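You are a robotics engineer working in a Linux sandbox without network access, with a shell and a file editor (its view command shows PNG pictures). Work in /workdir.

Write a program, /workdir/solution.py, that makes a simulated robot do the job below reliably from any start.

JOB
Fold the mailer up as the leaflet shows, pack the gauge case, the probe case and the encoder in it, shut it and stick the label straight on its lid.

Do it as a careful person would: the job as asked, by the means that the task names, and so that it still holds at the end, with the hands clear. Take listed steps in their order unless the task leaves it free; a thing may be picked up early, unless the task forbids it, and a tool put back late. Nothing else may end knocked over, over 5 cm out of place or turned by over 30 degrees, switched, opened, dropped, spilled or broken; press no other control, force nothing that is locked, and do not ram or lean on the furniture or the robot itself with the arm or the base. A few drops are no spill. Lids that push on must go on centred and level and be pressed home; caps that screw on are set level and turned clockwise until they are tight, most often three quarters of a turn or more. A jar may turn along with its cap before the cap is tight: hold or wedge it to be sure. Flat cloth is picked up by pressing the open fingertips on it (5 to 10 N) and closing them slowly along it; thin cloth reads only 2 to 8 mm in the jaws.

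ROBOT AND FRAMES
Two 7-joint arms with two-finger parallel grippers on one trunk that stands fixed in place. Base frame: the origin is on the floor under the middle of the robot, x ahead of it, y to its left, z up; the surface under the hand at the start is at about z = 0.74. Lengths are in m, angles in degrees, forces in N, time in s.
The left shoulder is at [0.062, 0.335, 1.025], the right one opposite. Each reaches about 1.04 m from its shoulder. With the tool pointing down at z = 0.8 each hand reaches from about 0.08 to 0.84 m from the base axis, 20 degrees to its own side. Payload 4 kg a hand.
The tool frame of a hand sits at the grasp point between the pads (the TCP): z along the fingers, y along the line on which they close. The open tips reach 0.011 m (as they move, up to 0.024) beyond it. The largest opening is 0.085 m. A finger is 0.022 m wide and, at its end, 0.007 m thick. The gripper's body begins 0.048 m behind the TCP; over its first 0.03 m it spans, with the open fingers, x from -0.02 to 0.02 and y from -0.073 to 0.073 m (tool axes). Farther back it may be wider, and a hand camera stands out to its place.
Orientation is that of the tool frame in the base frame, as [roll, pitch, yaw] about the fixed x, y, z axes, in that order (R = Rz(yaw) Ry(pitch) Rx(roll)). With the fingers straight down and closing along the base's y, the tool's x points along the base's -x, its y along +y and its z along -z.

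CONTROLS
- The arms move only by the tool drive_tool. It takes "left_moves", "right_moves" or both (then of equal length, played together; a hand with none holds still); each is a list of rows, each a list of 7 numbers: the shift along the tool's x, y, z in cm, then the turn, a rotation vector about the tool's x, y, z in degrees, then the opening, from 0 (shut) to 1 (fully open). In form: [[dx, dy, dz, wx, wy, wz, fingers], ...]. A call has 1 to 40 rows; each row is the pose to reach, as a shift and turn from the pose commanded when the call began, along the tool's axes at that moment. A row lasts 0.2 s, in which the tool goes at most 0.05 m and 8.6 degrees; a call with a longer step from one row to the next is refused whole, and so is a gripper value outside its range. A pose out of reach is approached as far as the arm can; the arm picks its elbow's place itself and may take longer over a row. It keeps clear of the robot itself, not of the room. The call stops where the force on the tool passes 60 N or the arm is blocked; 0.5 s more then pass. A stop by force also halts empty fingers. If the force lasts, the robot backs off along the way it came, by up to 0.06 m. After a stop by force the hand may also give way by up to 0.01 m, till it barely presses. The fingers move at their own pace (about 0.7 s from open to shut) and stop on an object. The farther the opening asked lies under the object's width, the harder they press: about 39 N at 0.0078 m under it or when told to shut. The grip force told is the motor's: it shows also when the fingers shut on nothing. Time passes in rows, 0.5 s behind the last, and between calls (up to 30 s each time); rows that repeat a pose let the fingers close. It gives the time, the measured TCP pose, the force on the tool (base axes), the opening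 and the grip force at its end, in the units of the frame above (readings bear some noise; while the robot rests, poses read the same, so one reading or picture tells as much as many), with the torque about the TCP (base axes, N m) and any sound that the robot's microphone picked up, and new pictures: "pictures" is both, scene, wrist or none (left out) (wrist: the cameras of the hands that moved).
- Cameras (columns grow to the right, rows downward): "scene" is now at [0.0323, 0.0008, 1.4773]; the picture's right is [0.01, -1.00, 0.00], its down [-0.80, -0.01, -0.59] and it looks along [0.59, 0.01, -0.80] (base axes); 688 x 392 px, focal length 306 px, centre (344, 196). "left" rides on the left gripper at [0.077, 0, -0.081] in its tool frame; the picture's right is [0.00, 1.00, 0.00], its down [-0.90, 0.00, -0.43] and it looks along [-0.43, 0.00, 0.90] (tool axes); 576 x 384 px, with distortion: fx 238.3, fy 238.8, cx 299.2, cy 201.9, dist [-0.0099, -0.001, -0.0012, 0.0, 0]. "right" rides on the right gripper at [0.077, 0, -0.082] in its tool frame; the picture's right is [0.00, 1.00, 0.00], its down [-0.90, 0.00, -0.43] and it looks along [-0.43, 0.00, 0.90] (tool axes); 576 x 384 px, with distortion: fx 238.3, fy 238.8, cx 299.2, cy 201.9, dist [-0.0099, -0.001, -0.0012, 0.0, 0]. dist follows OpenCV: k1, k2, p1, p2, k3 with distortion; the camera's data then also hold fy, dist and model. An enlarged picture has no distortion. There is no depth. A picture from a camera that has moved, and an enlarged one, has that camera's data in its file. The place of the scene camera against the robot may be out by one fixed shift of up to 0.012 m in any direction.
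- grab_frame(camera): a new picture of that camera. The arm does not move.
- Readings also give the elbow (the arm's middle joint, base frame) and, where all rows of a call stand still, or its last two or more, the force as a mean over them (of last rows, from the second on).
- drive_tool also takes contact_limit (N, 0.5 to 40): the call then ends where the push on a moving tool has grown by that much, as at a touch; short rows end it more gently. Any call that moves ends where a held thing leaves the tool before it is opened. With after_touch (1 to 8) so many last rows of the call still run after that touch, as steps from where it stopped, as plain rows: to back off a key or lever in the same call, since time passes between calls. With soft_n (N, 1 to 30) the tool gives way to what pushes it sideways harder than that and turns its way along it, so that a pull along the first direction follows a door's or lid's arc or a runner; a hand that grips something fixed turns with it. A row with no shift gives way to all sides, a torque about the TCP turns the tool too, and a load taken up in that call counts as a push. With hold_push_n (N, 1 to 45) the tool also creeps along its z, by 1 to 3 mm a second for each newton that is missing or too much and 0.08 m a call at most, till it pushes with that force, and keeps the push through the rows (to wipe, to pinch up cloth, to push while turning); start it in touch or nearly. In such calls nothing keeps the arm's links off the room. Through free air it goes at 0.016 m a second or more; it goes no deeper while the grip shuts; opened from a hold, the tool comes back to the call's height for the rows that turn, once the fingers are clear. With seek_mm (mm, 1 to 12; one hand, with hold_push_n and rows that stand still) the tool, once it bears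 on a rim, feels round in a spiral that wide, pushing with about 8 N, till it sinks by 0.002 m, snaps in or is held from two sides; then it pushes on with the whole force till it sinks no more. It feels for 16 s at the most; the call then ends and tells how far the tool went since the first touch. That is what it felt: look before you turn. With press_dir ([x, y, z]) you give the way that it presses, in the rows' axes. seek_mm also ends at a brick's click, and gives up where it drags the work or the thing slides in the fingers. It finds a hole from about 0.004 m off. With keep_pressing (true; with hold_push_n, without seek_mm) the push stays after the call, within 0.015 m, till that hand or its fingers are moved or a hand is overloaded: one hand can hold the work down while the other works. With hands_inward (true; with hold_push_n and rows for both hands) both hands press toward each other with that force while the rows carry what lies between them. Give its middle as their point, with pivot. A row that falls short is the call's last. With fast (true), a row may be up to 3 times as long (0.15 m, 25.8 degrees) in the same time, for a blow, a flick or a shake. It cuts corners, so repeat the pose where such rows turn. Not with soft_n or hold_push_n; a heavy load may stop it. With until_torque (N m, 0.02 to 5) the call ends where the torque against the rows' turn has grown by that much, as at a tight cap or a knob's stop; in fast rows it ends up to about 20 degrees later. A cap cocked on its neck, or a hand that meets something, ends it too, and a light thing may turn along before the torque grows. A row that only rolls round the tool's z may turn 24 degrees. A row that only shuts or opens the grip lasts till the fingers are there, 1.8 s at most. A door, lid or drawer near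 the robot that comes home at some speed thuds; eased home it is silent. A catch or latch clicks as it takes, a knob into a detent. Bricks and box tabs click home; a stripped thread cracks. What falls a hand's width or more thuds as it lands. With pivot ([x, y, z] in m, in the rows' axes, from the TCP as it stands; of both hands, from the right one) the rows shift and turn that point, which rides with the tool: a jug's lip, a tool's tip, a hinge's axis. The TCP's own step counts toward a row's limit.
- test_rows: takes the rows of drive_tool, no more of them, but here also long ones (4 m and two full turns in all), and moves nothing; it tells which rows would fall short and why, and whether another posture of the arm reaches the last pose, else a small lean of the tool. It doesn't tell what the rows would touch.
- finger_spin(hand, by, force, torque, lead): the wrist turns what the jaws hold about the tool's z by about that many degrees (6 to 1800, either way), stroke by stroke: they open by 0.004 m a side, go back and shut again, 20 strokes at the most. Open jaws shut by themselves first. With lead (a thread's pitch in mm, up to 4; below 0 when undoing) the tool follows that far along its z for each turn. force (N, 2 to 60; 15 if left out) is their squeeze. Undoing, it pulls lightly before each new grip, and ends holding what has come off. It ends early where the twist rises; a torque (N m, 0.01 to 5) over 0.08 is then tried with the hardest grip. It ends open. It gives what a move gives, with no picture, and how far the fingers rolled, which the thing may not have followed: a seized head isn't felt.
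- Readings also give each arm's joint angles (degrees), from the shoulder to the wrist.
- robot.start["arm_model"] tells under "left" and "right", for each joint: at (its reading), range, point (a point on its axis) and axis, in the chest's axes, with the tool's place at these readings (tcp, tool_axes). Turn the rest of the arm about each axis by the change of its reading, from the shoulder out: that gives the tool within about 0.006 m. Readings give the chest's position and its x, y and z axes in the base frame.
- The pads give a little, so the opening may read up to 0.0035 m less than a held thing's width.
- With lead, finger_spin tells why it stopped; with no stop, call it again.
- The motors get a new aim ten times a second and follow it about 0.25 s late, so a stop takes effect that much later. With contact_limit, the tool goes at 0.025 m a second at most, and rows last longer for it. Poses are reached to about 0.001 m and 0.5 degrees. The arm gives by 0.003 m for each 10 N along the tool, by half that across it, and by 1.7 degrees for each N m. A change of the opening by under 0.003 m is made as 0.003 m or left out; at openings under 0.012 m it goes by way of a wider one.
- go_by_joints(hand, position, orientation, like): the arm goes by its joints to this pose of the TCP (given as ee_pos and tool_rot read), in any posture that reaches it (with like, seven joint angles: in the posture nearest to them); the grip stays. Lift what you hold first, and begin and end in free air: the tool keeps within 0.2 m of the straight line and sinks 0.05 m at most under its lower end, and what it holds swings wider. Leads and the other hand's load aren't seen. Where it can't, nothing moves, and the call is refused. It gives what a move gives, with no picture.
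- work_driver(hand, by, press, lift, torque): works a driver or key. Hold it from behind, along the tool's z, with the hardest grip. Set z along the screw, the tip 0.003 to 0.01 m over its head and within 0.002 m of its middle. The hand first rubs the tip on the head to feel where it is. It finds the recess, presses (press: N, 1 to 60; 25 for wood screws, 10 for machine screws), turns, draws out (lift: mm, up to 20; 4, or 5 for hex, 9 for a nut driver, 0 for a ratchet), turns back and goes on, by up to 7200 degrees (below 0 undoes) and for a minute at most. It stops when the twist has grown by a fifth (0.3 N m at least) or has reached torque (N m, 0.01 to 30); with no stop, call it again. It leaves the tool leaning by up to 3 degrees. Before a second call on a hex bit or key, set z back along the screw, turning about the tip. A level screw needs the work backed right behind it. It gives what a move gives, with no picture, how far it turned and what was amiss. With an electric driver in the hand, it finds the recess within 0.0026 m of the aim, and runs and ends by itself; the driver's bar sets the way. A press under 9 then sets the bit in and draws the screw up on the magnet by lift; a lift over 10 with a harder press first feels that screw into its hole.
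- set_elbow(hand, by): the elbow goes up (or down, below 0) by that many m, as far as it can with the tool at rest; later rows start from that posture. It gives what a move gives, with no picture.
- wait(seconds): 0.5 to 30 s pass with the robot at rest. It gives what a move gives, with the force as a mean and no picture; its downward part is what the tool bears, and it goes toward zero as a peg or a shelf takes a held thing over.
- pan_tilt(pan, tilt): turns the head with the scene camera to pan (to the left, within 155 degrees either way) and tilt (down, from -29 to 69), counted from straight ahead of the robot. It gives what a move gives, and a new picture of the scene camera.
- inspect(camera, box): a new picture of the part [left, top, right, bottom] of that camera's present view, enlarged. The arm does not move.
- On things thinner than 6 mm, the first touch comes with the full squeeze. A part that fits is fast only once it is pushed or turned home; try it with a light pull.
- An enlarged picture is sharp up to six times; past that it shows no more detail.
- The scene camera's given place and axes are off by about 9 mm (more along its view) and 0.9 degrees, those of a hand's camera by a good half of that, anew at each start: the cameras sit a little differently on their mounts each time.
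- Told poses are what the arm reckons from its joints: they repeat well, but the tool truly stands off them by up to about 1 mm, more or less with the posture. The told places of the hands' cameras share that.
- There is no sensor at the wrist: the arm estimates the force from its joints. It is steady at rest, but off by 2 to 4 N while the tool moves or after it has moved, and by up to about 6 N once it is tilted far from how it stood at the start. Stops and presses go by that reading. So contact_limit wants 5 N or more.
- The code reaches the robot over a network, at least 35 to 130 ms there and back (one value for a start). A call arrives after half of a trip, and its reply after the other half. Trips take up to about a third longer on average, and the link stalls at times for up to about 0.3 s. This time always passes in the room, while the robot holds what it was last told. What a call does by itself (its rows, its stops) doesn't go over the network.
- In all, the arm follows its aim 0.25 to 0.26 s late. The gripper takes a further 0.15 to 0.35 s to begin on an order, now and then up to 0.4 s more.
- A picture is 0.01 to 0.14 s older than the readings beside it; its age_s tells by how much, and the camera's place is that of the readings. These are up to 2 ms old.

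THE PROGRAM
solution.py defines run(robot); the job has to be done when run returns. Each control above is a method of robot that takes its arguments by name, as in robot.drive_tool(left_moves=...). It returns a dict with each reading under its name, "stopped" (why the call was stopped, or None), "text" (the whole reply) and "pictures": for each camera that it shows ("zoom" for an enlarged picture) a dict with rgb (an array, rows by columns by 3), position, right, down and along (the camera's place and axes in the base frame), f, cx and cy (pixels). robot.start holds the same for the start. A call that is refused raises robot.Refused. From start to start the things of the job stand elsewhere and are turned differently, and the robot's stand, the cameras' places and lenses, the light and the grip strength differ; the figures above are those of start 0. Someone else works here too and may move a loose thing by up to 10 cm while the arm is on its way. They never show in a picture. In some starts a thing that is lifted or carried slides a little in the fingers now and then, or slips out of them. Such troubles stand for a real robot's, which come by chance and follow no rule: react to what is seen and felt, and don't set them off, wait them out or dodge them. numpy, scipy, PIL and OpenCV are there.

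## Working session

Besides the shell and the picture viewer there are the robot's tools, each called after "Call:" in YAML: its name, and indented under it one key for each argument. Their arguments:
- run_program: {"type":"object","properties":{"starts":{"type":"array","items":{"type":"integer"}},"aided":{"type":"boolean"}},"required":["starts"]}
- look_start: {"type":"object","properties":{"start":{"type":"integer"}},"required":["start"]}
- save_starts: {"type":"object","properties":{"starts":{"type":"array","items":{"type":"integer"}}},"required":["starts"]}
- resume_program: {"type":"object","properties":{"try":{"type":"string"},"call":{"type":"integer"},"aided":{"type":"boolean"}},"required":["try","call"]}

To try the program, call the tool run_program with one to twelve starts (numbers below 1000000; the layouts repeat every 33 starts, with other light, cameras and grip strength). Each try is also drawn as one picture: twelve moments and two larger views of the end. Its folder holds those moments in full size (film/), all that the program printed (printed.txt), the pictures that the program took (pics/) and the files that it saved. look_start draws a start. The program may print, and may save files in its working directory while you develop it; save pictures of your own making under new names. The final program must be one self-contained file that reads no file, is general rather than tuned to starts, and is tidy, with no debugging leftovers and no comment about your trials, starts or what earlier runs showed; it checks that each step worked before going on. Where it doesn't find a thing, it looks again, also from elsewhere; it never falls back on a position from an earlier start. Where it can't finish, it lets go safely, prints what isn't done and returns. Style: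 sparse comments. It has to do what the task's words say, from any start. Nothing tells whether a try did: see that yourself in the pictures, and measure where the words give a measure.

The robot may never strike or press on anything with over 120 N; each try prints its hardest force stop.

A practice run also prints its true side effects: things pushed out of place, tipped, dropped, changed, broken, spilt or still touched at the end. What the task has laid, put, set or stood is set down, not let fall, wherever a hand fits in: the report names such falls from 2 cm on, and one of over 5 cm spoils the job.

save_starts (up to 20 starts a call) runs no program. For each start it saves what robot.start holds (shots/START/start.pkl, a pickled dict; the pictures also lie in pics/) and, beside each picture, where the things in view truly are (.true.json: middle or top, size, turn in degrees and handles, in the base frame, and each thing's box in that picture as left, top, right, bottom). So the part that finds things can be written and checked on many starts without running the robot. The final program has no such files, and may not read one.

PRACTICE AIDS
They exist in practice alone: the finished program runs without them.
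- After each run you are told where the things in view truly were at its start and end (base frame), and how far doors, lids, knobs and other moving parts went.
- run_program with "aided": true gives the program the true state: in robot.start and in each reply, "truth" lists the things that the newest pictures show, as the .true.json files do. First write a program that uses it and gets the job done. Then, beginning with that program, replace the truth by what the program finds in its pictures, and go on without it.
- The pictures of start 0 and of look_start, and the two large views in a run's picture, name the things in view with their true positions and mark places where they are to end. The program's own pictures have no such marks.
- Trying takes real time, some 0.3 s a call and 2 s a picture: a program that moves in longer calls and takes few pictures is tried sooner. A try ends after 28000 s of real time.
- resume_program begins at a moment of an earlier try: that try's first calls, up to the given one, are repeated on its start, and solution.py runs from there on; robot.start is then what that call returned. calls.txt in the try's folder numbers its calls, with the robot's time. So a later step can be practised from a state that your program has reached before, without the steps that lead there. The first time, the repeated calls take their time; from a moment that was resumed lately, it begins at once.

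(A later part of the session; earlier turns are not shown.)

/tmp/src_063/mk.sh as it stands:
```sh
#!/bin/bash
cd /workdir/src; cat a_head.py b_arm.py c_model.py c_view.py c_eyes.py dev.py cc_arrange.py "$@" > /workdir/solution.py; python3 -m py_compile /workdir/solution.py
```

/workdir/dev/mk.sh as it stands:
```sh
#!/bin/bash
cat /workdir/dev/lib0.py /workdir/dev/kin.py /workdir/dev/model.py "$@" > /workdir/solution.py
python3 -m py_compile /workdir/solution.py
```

```bash
cd /workdir; ls; ls src; wc -l src/*.py; cat src/mk.sh
```

```text
__pycache__
dev
dry.py
layouts.pkl
lg.sh
pics
runs
shots
sm.sh
solution.py
src
start0
sweep.py
a_head.py
b_arm.py
c_eyes.py
c_model.py
c_view.py
cc_arrange.py
d_fold.py
dev.py
e_label.py
f_pack.py
g_run.py
mk.sh
t1.py
t2.py
   90 src/a_head.py
  302 src/b_arm.py
  221 src/c_eyes.py
  152 src/c_model.py
  148 src/c_view.py
  129 src/cc_arrange.py
  416 src/d_fold.py
   85 src/dev.py
  134 src/e_label.py
  110 src/f_pack.py
   33 src/g_run.py
   10 src/t1.py
    7 src/t2.py
 1837 total
#!/bin/bash
# mk.sh [final | extra.py] : build solution.py (with logging unless final)
cd /workdir/src
A="a_head.py b_arm.py c_model.py c_view.py c_eyes.py"; B="cc_arrange.py d_fold.py f_pack.py e_label.py g_run.py"
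if [ "$1" = final ]; then cat $A $B | grep -v '# dev$' > /workdir/solution.py; else cat $A dev.py $B "$@" > /workdir/solution.py; fi
python3 -m py_compile /workdir/solution.py
```

```bash
cd /workdir/src; cat c_eyes.py
```

```text
def best_of(options, enough):
    """Of (place, share) pairs, the place that is best borne out, if that is enough."""
    place, share = max(options, key=lambda option: option[1], default=(None, 0))
    SHARES.append(round(float(share), 2))  # dev
    return place if share >= enough else None


def find_blank(view, enough=0.5):
    mask = view.colour['brown'] > 1
    places = [Frame(*middle, yaw).moved(0, -75, 0) for _, middle in view.patches(mask, 0, 700, 3000) for yaw in range(0, 360, 3)]
    return best_of([settle(view, BLANK, match(view, mask, BLANK, places, 56), 'brown')], enough) if places else None


def find_thing(view, thing, allowed):
    options, area = [], thing.length * thing.width / 100
    for hull, middle in view.patches((view.colour[thing.colour] > 1) & allowed, thing.HEIGHT / 2, 0.5 * area, 2.4 * area):
        place = match(view, view.filled([hull]), thing.solid(), [Frame(*middle, yaw) for yaw in range(0, 180, 5)], 12)
        options.append(settle(view, thing.solid(), place, thing.colour))
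    return best_of(options, 0.45)


def find_label(view):
    """The label on its feeder: a white square in a dark patch, toward whose middle its top points."""
    options = []
    for feeder, behind in view.patches((view.colour['dark'] > 1) & (view.colour['brown'] < 0.7), 45, 110, 420):
        for hull, middle in view.patches((view.colour['white'] > 1) & (view.filled([feeder]) > 0), 75, 55, 125):
            yaw = heading(behind - middle) - 90
            place = match(view, view.filled([hull]), LABEL, [Frame(*middle, yaw + turned) for turned in range(-45, 45, 3)], 16)
            options.append(settle(view, LABEL, place, 'white'))
    return best_of(options, 0.45)


def find_edge(view):
    """The x of the table's front edge, where its light top gives way to its dark face."""
    xs, ys = np.arange(0.56, 0.20, -0.002), np.arange(-0.3, 0.35, 0.004)
    light = np.median(sample(view.light, view.project(np.stack(np.broadcast_arrays(xs[:, None], ys, TABLE), -1)), 1), 1)
    drop = light[:-3] - light[3:]
    first = np.flatnonzero(drop > max(0.15, 0.7 * drop.max()))
    return xs[first[0] + 2] if len(first) else None


def follow(view, box, folds, span=24, swing=6):
    """The mailer's place within span mm and swing degrees of its last one, and the share of its outline that bears it out."""
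    loose = [crease for crease, angle in folds.items() if angle % 90]
    places = [box.moved(0, 0, turned) for turned in range(-swing, swing + 1, 2)]
    place = match(view, view.colour['brown'] > 1, mailer(folds), places, span)

    def model(numbers):
        solid = mailer({**folds, **{crease: folds[crease] + more for crease, more in zip(loose, numbers[3:])}})
        return solid, [view.project(place.moved(*numbers[:3]).point(solid.corners))]

    numbers, share = adjust(model, (6, 6, 2, *[5] * len(loose)), [view], 'brown')
    FITTED.clear(); FITTED.update({crease: round(folds[crease] + more) for crease, more in zip(loose, numbers[3:])})  # dev
    return place.moved(*numbers[:3]), share


def area(xs, ys, zs=(0,)):
    return np.array([(x, y, TABLE + z) for z in zs for x, y in zip(np.repeat(xs, 2), (*ys, *ys[::-1]))])


class Eyes:
    """The cameras, and what is known of the mailer: its place (box) and the angles of its creases (folds)."""

    SPREAD = {'scene': [14] * 3 + [1.0] * 3, 'left': [5, 5, 9] + [0.5] * 3, 'right': [5, 5, 9] + [0.5] * 3}

    def __init__(self, rig):
        self.rig = rig
        self.errors = {camera: np.zeros(6) for camera in self.SPREAD}
        self.scene = View(rig.call('pan_tilt', pan=0, tilt=50)['pictures']['scene'], self.errors['scene'])
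        self.box, self.folds, self.edge = None, {}, None

    def view(self, camera, region):
        """An enlarged picture that takes in these points."""
        whole = self.scene
        if camera != 'scene':
            whole = View(self.rig.call('grab_frame', camera=camera)['pictures'][camera], self.errors[camera])
        pixels = np.clip(whole.project(region), 0, whole.shape[::-1]).astype(int)
        reply = self.rig.call('inspect', camera=camera, box=[*pixels.min(0).tolist(), *pixels.max(0).tolist()])
        SAVE(self, camera, reply)  # dev
        return View(reply['pictures']['zoom'], self.errors[camera])

    def hover(self, hand, spot, yaw, height=270):
        """Hold a hand's camera over a spot, on the side of it that yaw names."""
        pose = Frame(*spot[:2], yaw).tip((80, 0, height), lean(0, 0, X), 85)
        self.rig.approach(hand, [self.rig.chain[hand].within_reach(pose)], 1.02)

    def search(self, name, find, region):
        """Look for something with the scene camera, and failing that with a hand's from several places."""
        middle = region.mean(0)
        hand = max(self.rig.free_hands(), key=lambda hand: self.rig.chain[hand].side * middle[1])
        for shift in (None, None, (0, 0), (-0.1, 0), (0.1, 0)):
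            if shift is not None:
                self.hover(hand, np.clip(middle[:2] + shift, -0.3, [0.75, 0.3]), 180, 310)
            found = find(self.view('scene' if shift is None else hand, region))
            if shift or found is None:
                self.rig.stand_clear()
            if found is not None:
                return found
        raise Failed(f'the {name} was not found')

    def calibrate(self):
        """Find how each camera sits on its mount, from views of the flat blank."""
        for _ in range(3):
            self.blank(0.1)
            region = self.box.point(1.15 * BLANK.corners[1])
            views = [('scene', self.view('scene', region))]
            for side, hand in HAND.items():
                for x, y, yaw in ((-0.03, 0.1, 180), (-0.05, -0.03, 90), (-0.1, 0.1, 0)):
                    self.hover(hand, self.box.point((0, 75))[:2] + (x, -side * y), side * yaw)
                    views.append((hand, self.view(hand, region)))
                self.rig.stand_clear(hand)
            if self.reconcile(views) > 0.7:
                self.edge = self.search('edge of the table', find_edge, area((0.2, 0.56), (-0.3, 0.35)))
                return
        raise Failed('the cameras could not be matched to each other')

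    def reconcile(self, views):
        """Fit the cameras' errors so that all views show the blank in one place; returns how well they then do."""
        found = [(camera, view, find_blank(view, 0.1)) for camera, view in views]
        found = [(camera, view, place) for camera, view, place in found if place]
        if len(found) < len(views) - 1 or found[0][0] != 'scene':
            return 0
        spread = np.array([30, 30, 3, *np.ravel(list(self.SPREAD.values()))])

        def model(numbers):
            errors = dict(zip(self.SPREAD, numbers[3:].reshape(3, 6)))
            corners = self.box.moved(*numbers[:3]).point(BLANK.corners)
            return BLANK, [view.project(corners, errors[camera]) for camera, view, _ in found]

        seen = np.array([view.project(place.point(BLANK.corners)) for _, view, place in found])
        rough = least_squares(lambda numbers: np.append((model(numbers)[1] - seen) / 10, numbers / spread), 0 * spread).x
        numbers, share = adjust(model, spread, [view for _, view, _ in found], 'brown', start=rough)
        for camera, error in zip(self.SPREAD, numbers[3:].reshape(3, 6)):
            self.errors[camera][:] = error
        TRACE(self.rig, 'cal', (round(share, 2), numbers.round(1).tolist()))  # dev
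        return share

    def note(self, box, folds):
        self.box, self.folds = box, folds
        self.rig.obstacles = cKDTree(box.point(mailer(folds).points()))
        CHECK(self)  # dev
        return box

    def blank(self, enough=0.5):
        return self.note(self.search('blank', lambda view: find_blank(view, enough), area((0.25, 0.95), (-0.45, 0.45))), {})

    def label(self):
        return self.search('label', find_label, area((self.edge, self.edge + 0.5), (-0.7, -0.15), (0, 0.08)))

    def label_closely(self):
        rough = self.label()
        self.hover('right', rough.origin, 180)
        return find_label(self.view('right', rough.moved(0, 20, 0).point(block(190, 190, 0, 80).corners.reshape(-1, 3)))) or rough

    def label_at(self, place):
        """Whether the label still lies on its feeder."""
        return find_label(self.view('scene', place.point(block(450, 450, 0, 80).corners.reshape(-1, 3)))) is not None

    def things(self, things):
        region, places = area((self.edge + 0.005, self.edge + 0.56), (-0.05, 0.65)), {}

        def find(view):
            taken = cv2.dilate(view.covered(mailer(self.folds), self.box).astype(np.uint8), np.ones((7, 7)))
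            for thing in things:
                places[thing] = places.get(thing) or find_thing(view, thing, view.filled([view.project(region)]) > taken)
            return places if all(places.values()) else None

        return self.search(' or '.join(thing.name for thing in things), find, region)

    def carried(self, thing, place, height):
        """The place of a thing that the left hand carries at about this place and height, if its outline shows."""
        view = self.view('left', place.point(block(thing.length + 100, thing.width + 120, 0, height).corners[1]))
        return best_of([settle(view, thing.solid(height), place, thing.colour)], 0.5)

    def contents(self):
        """How many cm2 inside the open mailer show something other than card."""
        view, inside = self.view('scene', self.box.point(mailer(self.folds).corners[1] * 1.3)), block(200, 124, 0, 17)
        relative = view.saturation / np.median(view.saturation[view.covered(mailer(self.folds), self.box)])
        return 280 * (np.abs(relative - 1) > 0.6)[view.covered(inside, self.box)].mean()

    def lid_angle(self):
        """How far the lid is down, seen from the side by the left hand."""
        self.rig.approach('left', [self.box.tip((-107, 0, 208), lean(-35, 0, -X))], 0.98)
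        view = self.view('left', self.box.point(block(330, 230, 0, 160).corners.reshape(-1, 3)))
        box, _ = follow(view, self.box, self.folds)
        SHARES.append((round(_, 2), off(self.box, box), [int(view.evidence(mailer({**self.folds, 'lid': angle}), box)) for angle in (90, 82, 70, 50)]))  # dev
        return max((90, 82, 70, 50), key=lambda angle: view.evidence(mailer({**self.folds, 'lid': angle}), box))

    def label_on_lid(self, place, slope=0):
        """The place of the label, seen by the left hand; with a slope, only its far edge lies on the lid."""
        length = 200 / 3 if slope else 100
        solid = Solid([Panel(np.array([0, 50, 76.0]), turn(X, -slope) @ -Y, X, 0 * Z).slab(mirrored((0, 50), (length, 50)))])
        for viewpoint in ((0, 20, 175), (-25, 35, 195)):
            self.rig.approach('left', [place.tip(viewpoint, lean(-22, 0, -X))], 0.95)
            view = self.view('left', place.point(block(260, 260, 76, 76).corners[1]))
            rough = match(view, view.colour['plain'] > 1, solid, [place.moved(0, 0, turned) for turned in range(-16, 17, 4)], 16)
            if found := best_of([settle(view, solid, rough, 'plain')], 0.35):
                return found
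        return None

    def track(self, *outcomes):
        """Find the mailer again; returns whether its creases look as in one of these outcomes rather than as they were."""
        states = [*({**self.folds, **outcome} for outcome in outcomes), self.folds]
        corners = np.vstack([mailer(folds).corners[1] for folds in states])

        def around(margin):
            return self.box.point(np.vstack([corners + margin * (X + Y), corners - margin * (X + Y)]))

        def find(view, *scope):
            for number, folds in enumerate(states):
                box, share = follow(view, self.box, folds, *scope)
                evidence = [view.evidence(mailer(state), box) for state in states[number:]]
                SHARES[:] = [(number, round(float(share), 2), *(int(evidence[0] - e) for e in evidence[1:]))]  # dev
                if evidence[0] > max(evidence) - 200:
                    return (box, folds) if share > 0.34 else None

        self.note(*find(self.view('scene', around(35))) or self.search('mailer', lambda view: find(view, 120, 50), around(130)))
        return self.folds is not states[-1]
SHARES = []; FITTED = {}  # dev
```

```bash
cd /workdir/src; cat d_fold.py
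```

```text
class Folder:
    """The strokes that fold the mailer. One hand holds its bottom down while the other works."""

    # Holds: the hand, its place on the mailer, its axes and the height from which it comes.
    ON_BACK_WALL = 'left', (25, 100), lean(-22, 15, -X), 0.93
    IN_FRONT = 'right', (35, -34), lean(15, -18, -Y), 0.93
    AT_BACK = 'right', (45, 30), lean(20, -5, -Y), 0.87
    FROM_LEFT = 'left', (-35, -2), lean(-15, -4, -X), 0.90
    FROM_RIGHT = 'right', (35, -2), lean(15, -4, X), 0.90
    UNDER_TUCK = 'left', (-25, 0), lean(-5, -20, -Y), 0.96

    def __init__(self, rig, eyes):
        self.rig, self.eyes, self.held = rig, eyes, None

    @property
    def box(self):
        return self.eyes.box

    def hold(self, hold, folds=()):
        if hold is self.held:
            return
        rig, (hand, spot, axes, height) = self.rig, hold
        touch = 3 + np.abs(axes[2, :2]) @ [11, 4]
        for _ in range(3):
            self.release()
            box = self.box
            path = [box.tip((*spot, touch) - back * axes[:, 2], axes) for back in (100, 4, 0)]
            rig.approach(hand, path, height)
            rig.go(hand, *path[1:])
            rig.press(hand, 28)
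            rig.bearing[hand], self.held = 28, hold
            self.eyes.folds.update(folds)
            self.eyes.track()
            if self.box.near(box, 18, 6) and rig.force(hand)[2] > 18:
                return
            print('RETRY hold')  # dev
        raise Failed('the mailer could not be held down')

    def release(self, back=0.15):
        if self.held:
            rig, hand, self.held = self.rig, self.held[0], None
            rig.ease(hand, 0.005)
            rig.go(hand, shifted(rig.aimed[hand], -back * rig.aimed[hand][1][:, 2]))

    def step(self, name, folds, stroke, *arguments, or_else=()):
        """Do a stroke, and again if it didn't feel right or the creases don't stand at these angles after it."""
        STEP[0] = name  # dev
        for _ in range(3):
            felt = stroke(*arguments) is not False
            if self.eyes.track(*[folds, *or_else] if felt else []):
                return
            print('RETRY', name, felt)  # dev
        raise Failed(f'the {name} would not fold')

    def stroke(self, hand, *path, **options):
        """Follow a path; where it meets more resistance than a fold offers, go back along it and return False."""
        rig, keys = self.rig, [self.rig.aimed[hand], *path]
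        if not rig.go(hand, *path, step=0.01, contact_limit=32, **options):
            return True
        reached = np.argmin([np.linalg.norm(key[0] - rig.aimed[hand][0]) for key in keys])
        rig.go(hand, *keys[reached::-1], step=0.015)
        return False

    def holds_card(self, hand, layers=1):
        TRACE(self.rig, hand, f'gap {self.rig.gap(hand):.1f}') if not 1.5 < self.rig.gap(hand) < 5 * layers else 0  # dev
        return bool(1.5 < self.rig.gap(hand) < 5 * layers)

    def press_over(self, newtons, deepest):
        """Press a wall down with the left fingertips, harder if it isn't yet so low that it will spring back upright."""
        for more in (0, 10):
            self.rig.press('left', newtons + more, deepest)
            position, axes = self.rig.measured('left')
            print('  wall tip', round(self.box.local(position)[2] + TIP * axes[2, 2], 1), np.round(self.rig.force('left')))  # dev
            if self.box.local(position)[2] + TIP * axes[2, 2] < 27:
                break

    def pry_front_wall(self):
        rig, axes = self.rig, lean(0, 0, -Y)
        self.hold(self.ON_BACK_WALL)
        box = self.box
        rig.approach('right', [box.tip((25, -165, 60), axes), box.tip((25, -60, 60), axes)])
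        rig.go('right', box.tip((25, -160, 8), axes), box.tip((25, -160, -3), axes), step=0.02)
        arc = [wall(-1, a).at(68, 25) - (0, 11, 4.5 + 0.4 * max(0, a - 40)) for a in (0, 5, 10, 20, 30, 40, 50, 60)]
        arc += [wall(-1, a).behind(55, 25, axes) for a in (80, 90)]
        rig.go('right', box.tip(arc[0], axes), step=0.006)
        rig.go('right', *(box.tip(p, axes) for p in arc[1:]), step=0.008)
        rig.go('right', box.tip((25, -150, 50), axes), box.tip((25, -150, 95), axes))

    def crack_back_crease(self):
        """With the back wall held down, swing the bottom up by the front wall."""
        self.hold(self.ON_BACK_WALL)
        rig, box = self.rig, self.box

        def pinch(swing, slope, gap=0.0, out=50, aside=0):
            hinge = np.array([25, 66.4 - 132.8 * cos(swing), 1.5 + 132.8 * sin(swing)])
            along, across = np.array([0, -cos(slope), sin(slope)]), np.array([0, sin(slope), cos(slope)])
            return box.tip(hinge + out * along + aside * across, aim(-along, -X), gap)

        take = [pinch(0, 65, 70, 110, -12), pinch(0, 65, 70, 48, -12), pinch(0, 65, 30, 48, 0), pinch(0, 65)]
        up = [pinch(swing, 65 + swing / 2) for swing in range(10, 81, 10)]
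        rig.approach('right', take + up, 0.88)
        rig.go('right', *take[1:], dwell=4, step=0.02)
        if not self.holds_card('right'):
            rig.go('right', take[1], take[0])
            return False
        rig.go('right', *up, step=0.015)
        rig.go('right', *up[-2:2:-1], step=0.015)
        self.release(0.05)
        rig.go('left', rig.chain['left'].within_reach(shifted(rig.aimed['left'], np.array([0, 0.20, 0.12]))))
        rig.go('right', *up[2::-1], pinch(0, 55), step=0.015)
        rig.go('right', pinch(0, 55, 50), pinch(0, 55, 50), pinch(0, 55, 50, 110))
        rig.go('right', rig.chain['right'].within_reach(shifted(rig.aimed['right'], np.array([0, -0.20, 0.08]))))

    def fold_back_wall(self):
        """Carry the lid up by its wing, slide down its back and press the wall over."""
        rig = self.rig
        self.hold(self.IN_FRONT, {'rocked': 0, 'back': 27})
        box, axes = self.box, turn(Z, 30) @ lean(-50, 0, Y)

        def carry(wall_fold, lid_fold=0, aside=0):
            panel = lid(lid_fold, 1, wall_fold)
            return box.tip(panel.at(104, -160 - aside, -12) + 22 * axes[:, 2], axes)

        def behind(panel, out, side, x, y):
            return box.tip(panel.behind(out, side, lean(x, y, Y)), lean(x, y, Y))

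        up = [shifted(carry(14, 0, 45), 0.04 * Z), carry(14, 0, 40), carry(14), *(carry(a) for a in range(20, 101, 10))]
        down = [behind(wall(1, 102), *key)
                for key in ((160, -125, -42, 8), (130, -90, -32, 12), (95, -60, -22, 15), (60, -35, -12, 16))]
        over = [behind(wall(1, a), 58, -35, -12, 20) for a in (115, 130, 145, 160)]
        out = [behind(lid(-25, 1, 112), 30, -60, -22, 15), behind(lid(-22, 1, 106), 70, -100, -35, 10),
               carry(98, -22), carry(80, -30), carry(80, -30, 45)]
        rig.approach('left', up + down + over + out)
        rig.go('left', *up[1:], step=0.02)
        rig.go('left', *down, *over, step=0.015)
        self.press_over(40, 0.028)
        rig.go('left', *over[::-1], *out, step=0.015)
        self.release(0.09)

    def fold_front_wall(self):
        rig = self.rig
        self.hold(self.AT_BACK)
        box, axes = self.box, lean(0, -15, -Y)

        def under(fold, away=0):
            return box.tip(wall(-1, fold).at(75, -30, -1.5) + axes @ (11 + away, 0, 20), axes)

        def behind(fold):
            tool = lean(np.interp(fold, [75, 120], [0, -20]), np.interp(fold, [75, 120], [-15, 0]), -Y)
            return box.tip(wall(-1, fold).behind(np.interp(fold, [75, 125, 160], [55, 62, 52]), -30, tool), tool)

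        up = [shifted(under(30, 20), 0.06 * Z), under(30, 20), *(under(a) for a in range(30, 71, 10))]
        over = [behind(a) for a in range(85, 161, 15)]
        rig.approach('left', up + over)
        rig.go('left', *up[1:], *over, step=0.015)
        rig.go('left', shifted(over[-1], 0.01 * rig.downward('left')), step=0.005)
        self.press_over(24, 0.012)
        rig.go('left', *over[::-1], box.tip((-30, -105, 60), axes), box.tip((-30, -115, 110), axes), step=0.02)

    def fold_ear(self, end, side):
        """Sweep an ear round until it lies against the inside of its wall."""
        rig, box, hand = self.rig, self.box, HAND[side]

        def behind(fold, flex=0):
            x, y = (15, 0) if end < 0 else (np.interp(fold, [15, 80], [50, 15]), np.interp(fold, [0, 60], [0, -10]))
            tool = lean(side * x, y, -Y)
            return box.tip(ear(end, side, 85 - flex, fold).behind(48, np.interp(fold, [0, 90], [30, 13]), tool), tool)

        if end < 0:
            entry = [shifted(behind(-58), 0.085 * Z), behind(-58), behind(-40)]
        else:
            entry = [box.tip((side * x, 128, z), lean(side * tilt, 0, -Y))
                     for x, z, tilt in ((195, 90, 40), (185, 40, 44), (140, 32, 50))]
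        sweep = [behind(fold, np.interp(fold, [90, 170], [0, 4])) for fold in range(-25, 171, 15)]
        back = [behind(fold) for fold in range(150, 69, -20)]
        rig.approach(hand, entry + sweep + back, 0.87)
        rig.go(hand, *entry[1:], step=0.02)
        rig.go(hand, *sweep, step=0.015, dwell=1)
        rig.go(hand, *back, shifted(back[-1], box.axes @ (0.03 * side, 0, 0.095)))

    def nudge_walls(self, side):
        """A crease stops short of its rest on the side it comes from, so let both walls come from inside."""
        rig, box, hand = self.rig, self.box, HAND[side]
        axes = lean(side * 15, 0, -Y)
        front = [box.tip(point, axes)
                 for point in ((side * 60, -105, 110), (side * 60, -105, 55), wall(-1, 99, side).behind(56, 60, axes))]
        rig.approach(hand, front, 0.87)
        rig.go(hand, *front[1:], *front[1::-1], step=0.02)
        axes = lean(side * 45, -5, -Y)

        def behind(wall_fold, lid_fold, aside=0):
            return box.tip(lid(lid_fold, side, wall_fold).at(152, 97 + aside, -12) + 22 * axes[:, 2], axes)

        back = [behind(60, -32, 90), behind(60, -32), behind(75, -30), behind(90, -25), behind(90, -5), behind(90, 14)]
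        rig.approach(hand, back, 0.90)
        rig.go(hand, *back[1:], step=0.02)
        rig.go(hand, behind(90, 0), behind(82, -8), behind(82, -8, 110), step=0.012)

    def pry_side(self, side):
        """Lift the edge of a side flap off the table by friction, so far that it stays up."""
        rig, box, hand = self.rig, self.box, HAND[side]
        axes = lean(0, 0, side * X)
        entry = [(272, 60), (272, 8), (271, -1)]
        arc = [(190 + 65 * cos(a), 65 * sin(a) - 1 - 0.3 * max(0, a - 35)) for a in (0, 5, 10, 20, 30, 40, 50, 60)]
        path = [box.tip((side * (x + 11), 0, z), axes) for x, z in (*entry, *arc, (205, 52), (265, 45), (275, 90))]
        rig.approach(hand, path, 0.87)
        rig.go(hand, *path[1:3], step=0.02)
        rig.go(hand, path[3], step=0.006)
        rig.go(hand, *path[4:-2], step=0.008)
        rig.go(hand, *path[-2:])

    def roll_side(self, side):
        """Raise a side flap and roll it over the ears between the jaws."""
        rig, box, hand = self.rig, self.box, HAND[side]

        def leading(x, z, gap=0.0, tilt=42):
            """The pose with the inner fingertip at this X and Z."""
            middle = side * (x + gap / 2 * cos(tilt)), 0, z - gap / 2 * sin(tilt)
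            return box.tip(middle, lean(side * tilt, 0, -Y), gap)

        def astride(tilt, depth, slack=0.0):
            """The pose with the fingertips on both legs of the fold, this far below its ridge."""
            middle = side * (105 - depth * sin(tilt)), 0, 78 - depth * cos(tilt)
            return box.tip(middle, lean(side * tilt, 0, -Y), 9.5 + slack + 2 * depth * sin(tilt) / cos(tilt))

        up = [leading(*key) for key in (
            (275, 90, 0, 18), (275, 12, 0, 18), (240, 13, 0, 31), (215, 22, 0, 38), (203, 32, 0, 41), (192, 51), (178, 68),
            (160, 81, 20), (140, 90, 40), (122, 94, 40), (106, 94.5, 40), (92, 88, 40), (84, 78, 38))]
        over = [astride(*key) for key in (
            (36, 22), (29, 28), (22, 37), (15, 49), (10, 61), (6, 61), (3, 59), (0, 57, 4.5), (0, 66, 4.5))]
        rig.approach(hand, up + over, 0.87)
        rig.go(hand, up[1])
        if not (self.stroke(hand, *up[2:]) and self.stroke(hand, *over, dwell=1)):
            return False
        self.latch(side)
        rig.go(hand, shifted(rig.aimed[hand], 0.12 * Z))

    def latch(self, side):
        """Pinch the rolled wall together, so that its tabs stand over their slots, and press its ridge with the palm.

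        Rocking the hand under that load lets the card creep between the pads. A last press lays the ridge flat.
        """
        rig, hand, clicks = self.rig, HAND[side], self.rig.clicks
        for tilt in (0, -3, 3):
            astride = self.box.tip((side * 105, 0, 5), lean(side * tilt, 0, -Y), 14)
            rig.go(hand, astride, step=0.005)
            rig.press(hand, 25, 0.012)
            rig.go(hand, astride, step=0.005)
            rig.grip(hand, 6 / 85, 3)
            for newtons in (28, 38, 44, 50):
                rig.press(hand, newtons, 0.012)
                position, axes, opening = rig.aimed[hand]
                rig.go(hand, *((position, axes @ turn(Y, rock), opening) for rock in (5, -5, 5, -5, 0)), swing=4)
                if rig.clicks >= clicks + 2:
                    break
            print('  latch', tilt, rig.clicks - clicks, tipnow(rig, self.box, hand), rig.gap(hand), np.round(rig.force(hand)))  # dev
            rig.ease(hand)
            rig.grip(hand, 14 / 85, 3)
            if rig.clicks > clicks:
                rig.press(hand, 38, 0.024)
                print('  seat', tipnow(rig, self.box, hand), np.round(rig.force(hand)))  # dev
                rig.ease(hand)
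                return rig.grip(hand, 0.25, 3)
        raise Failed(f'the {hand} wall did not click into its slots')

    def bend_wing(self, side):
        """Take a wing by its top edge and turn it forward."""
        rig, box, hand = self.rig, self.box, HAND[side]

        def pinch(fold, gap=0.0, height=82):
            wing = lid(0, side, 89).beside(97, fold)
            slope = wing.side + 0.2 * wing.out
            return box.tip(wing.at(42, 82) + (height - 82) * slope, aim(-slope, wing.out), gap)

        take = [pinch(0, 60, 135), pinch(0, 60), pinch(0)]
        bend = [pinch(fold) for fold in range(15, 106, 15)]
        out = [pinch(80), pinch(58), pinch(58, 40), pinch(58, 40, 135)]
        rig.approach(hand, take + bend + out, 0.98)
        rig.go(hand, *take[1:], dwell=5)
        if not self.holds_card(hand):
            rig.go(hand, take[1], take[0])
            return False
        rig.go(hand, *bend)
        rig.go(hand, *out[:3], dwell=3)
        rig.go(hand, out[3])

    def crease_wing(self, side):
        """Pinch a wing flat on the lid, so that it springs back square."""
        rig, box, hand = self.rig, self.box, HAND[side]
        axes, crease = lean(side * 50, 0, side * X), lid(0, side, 89).beside(97, 0)

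        def jaws(out, lead, trail=-10.0, height=62):
            """The pose with the pads this far in front of the lid."""
            return box.tip(crease.at(out, height, (lead + trail) / 2), axes, lead - trail)

        entry = [jaws(72, 34, height=150), jaws(70, 34, height=70)]
        sweep = [jaws(40, 34), jaws(24, 42), jaws(6, 44), jaws(-10, 40), jaws(-22, 30), jaws(-27, 14, -5), jaws(-27, 2, 2)]
        out = [jaws(-26, 26, -6), jaws(0, 40, -6, 75), jaws(70, 40, -6, 125)]
        rig.approach(hand, entry + sweep + out, 0.96)
        rig.go(hand, entry[1])
        if not self.stroke(hand, *sweep[:-1]):
            return False
        rig.go(hand, sweep[-1], dwell=5)
        pinched = self.holds_card(hand, 2)
        rig.go(hand, *out, step=0.015)
        return pinched

    def bend_tuck(self):
        """Take the tuck flap by its edge and bend it forward."""
        rig, box = self.rig, self.box

        def pinch(slant, aside, lid_fold, fold, gap=0.0, back=0):
            flap = lid(lid_fold, 1, 89).next(129.8, fold)
            slope = unit(flap.out + slant * X)
            return box.tip(flap.at(38, aside) + back * slope, aim(-slope, X), gap)

        keys = [(0, 0, 70, 70), (0, 0, 70), (0, 0), *((-fold / 6, fold) for fold in range(10, 101, 10)),
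                (-10, 75), (-3, 55), (-3, 55, 50), (-3, 55, 50, 70)]
        path = rig.chain['right'].easiest([pinch(*hold, *key) for key in keys] for hold in ((0.8, 30), (1.3, 52), (2, 66)))
        take, bend, out = path[:3], path[3:-4], path[-4:]
        rig.approach('right', path, 1.05)
        rig.go('right', *take[1:], dwell=5)
        if not self.holds_card('right'):
            rig.go('right', take[1], take[0])
            return False
        rig.go('right', *bend, step=0.015)
        rig.go('right', *out[:3], step=0.015, dwell=3)
        rig.go('right', out[3])

    def jaws(self, front, back):
        """The pose with the fingertips at these two points, one before the other."""
        across = unit(back - front)
        return self.box.tip((front + back) / 2, aim(np.cross(across, X), X), np.linalg.norm(back - front))

    def on_tuck(self, lid_fold, fold, out, gap):
        front = lid(lid_fold, 1, 89).next(129.8, fold).at(out, 0, -1.5)
        return self.jaws(front, front + gap * Y)

    def crease_tuck(self):
        rig = self.rig
        curl = [self.on_tuck(*key) for key in ((-2, 50, 48, 75), (8, 63, 48, 75), (12, 80, 48, 72), (10, 100, 47, 58),
                                               (6, 120, 45, 44), (2, 145, 42, 27))]
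        entry = shifted(curl[0], 0.025 * Z)
        out = [self.on_tuck(0, 120, 45, 55), self.on_tuck(0, 90, 45, 60), shifted(self.on_tuck(0, 90, 45, 60), 0.04 * Z)]
        rig.approach('right', [entry, *curl, *out], 1.02)
        if not self.stroke('right', *curl):
            return False
        rig.go('right', *out, step=0.015)

    def shut_lid(self):
        """Curl the tuck flap between the jaws, steer it in behind the front wall and press the lid down."""
        rig, box = self.rig, self.box

        def astride(lid_fold, fold, out):
            top = lid(lid_fold, 1, 89)
            return self.jaws(top.next(129.8, fold).at(out, 0, -1.5), top.at(129.8 - out, 0, -1.5))

        def on_lid(lid_fold, gap, slope, deeper=0):
            back = lid(lid_fold, 1, 89).at(88, 0, deeper - 1.5)
            return self.jaws(back - gap * np.array([0, cos(slope), sin(slope)]), back)

        curl = [shifted(self.on_tuck(0, 80, 46, 70), 0.03 * Z), *(self.on_tuck(*key) for key in (
            (0, 80, 46, 70), (2, 98, 46, 56), (4, 112, 45, 45), (10, 122, 44, 40)))]
        carry = [astride(a, 122, 42) for a in (28, 38, 48, 58, 66)]
        press = [on_lid(*key) for key in ((68, 62, 25), (74, 72, 15), (82, 75, 8), (90, 75, 0), (90, 75, 0, 5), (90, 75, 0, 10))]
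        rig.approach('right', curl + carry + press, 1.02)
        if not self.stroke('right', *curl[1:], *carry, *press):
            return False
        rig.go('right', press[-3], shifted(press[-3], 0.02 * Z), step=0.005)
        rig.go('right', shifted(press[-3], 0.15 * Z))

    def press_lid(self, angle):
        rig, axes = self.rig, lean(-22, 0, -X)
        path = [self.box.tip(lid(fold).behind(100, 0, axes), axes) for fold in np.linspace(angle - 25, 90, 6)]
        rig.approach('left', path, 0.98)
        if self.stroke('left', *path):
            rig.press('left', 15, 0.012)
            rig.go('left', path[0])

    def fold_tray(self):
        self.step('front wall', {'front': 38}, self.pry_front_wall)
        self.step('back wall', {'rocked': 21, 'back': 21}, self.crack_back_crease, or_else=[{'back': 23}])
        self.step('back wall', {'back': 82, 'lid': -29, 'left back ear': -39, 'right back ear': -39}, self.fold_back_wall)
        self.step('front wall', {'front': 85, 'left front ear': -37, 'right front ear': -37}, self.fold_front_wall)
        for side, name in HAND.items():
            self.hold(self.FROM_LEFT if side > 0 else self.AT_BACK)
            self.step(name + ' front ear', {name + ' front ear': 88, 'front': 81}, self.fold_ear, -1, side)
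            self.step(name + ' back ear', {name + ' back ear': 88, 'back': 76 - 6 * side}, self.fold_ear, 1, side)
        self.step('lid', {'front': 87, 'back': 86, 'lid': -1}, self.nudge_walls, 1)
        for side, name in reversed(HAND.items()):
            self.hold(self.FROM_LEFT if side > 0 else self.FROM_RIGHT)
            self.step(name + ' side', {name + ' inner': 27}, self.pry_side, side)
            rolled = {name + ' outer': 90, name + ' ridge': 90, name + ' inner': 90, 'front': 90, 'back': 89}
            self.step(name + ' side', {**rolled, name + ' front ear': 90, name + ' back ear': 90}, self.roll_side, side)

    def fold_lid(self):
        for side, name in HAND.items():
            self.hold(self.UNDER_TUCK if side > 0 else self.FROM_RIGHT)
            self.step(name + ' wing', {name + ' wing': 53}, self.bend_wing, side)
            self.step(name + ' wing', {name + ' wing': 93, 'lid': -3}, self.crease_wing, side)
        self.step('tuck flap', {'tuck': 49}, self.bend_tuck)
        self.step('tuck flap', {'tuck': 73}, self.crease_tuck)
        self.release()

    def shut(self):
        self.step('lid', {'lid': 90, 'tuck': 90, 'back': 90, 'left wing': 90, 'right wing': 90}, self.shut_lid)
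        self.rig.stand_clear('right')
        for _ in range(3):
            angle = self.eyes.lid_angle()
            print('  lid angle', angle, SHARES)  # dev
            if angle == 90:
                return
            self.press_lid(angle)
        raise Failed('the lid does not stay shut')
```

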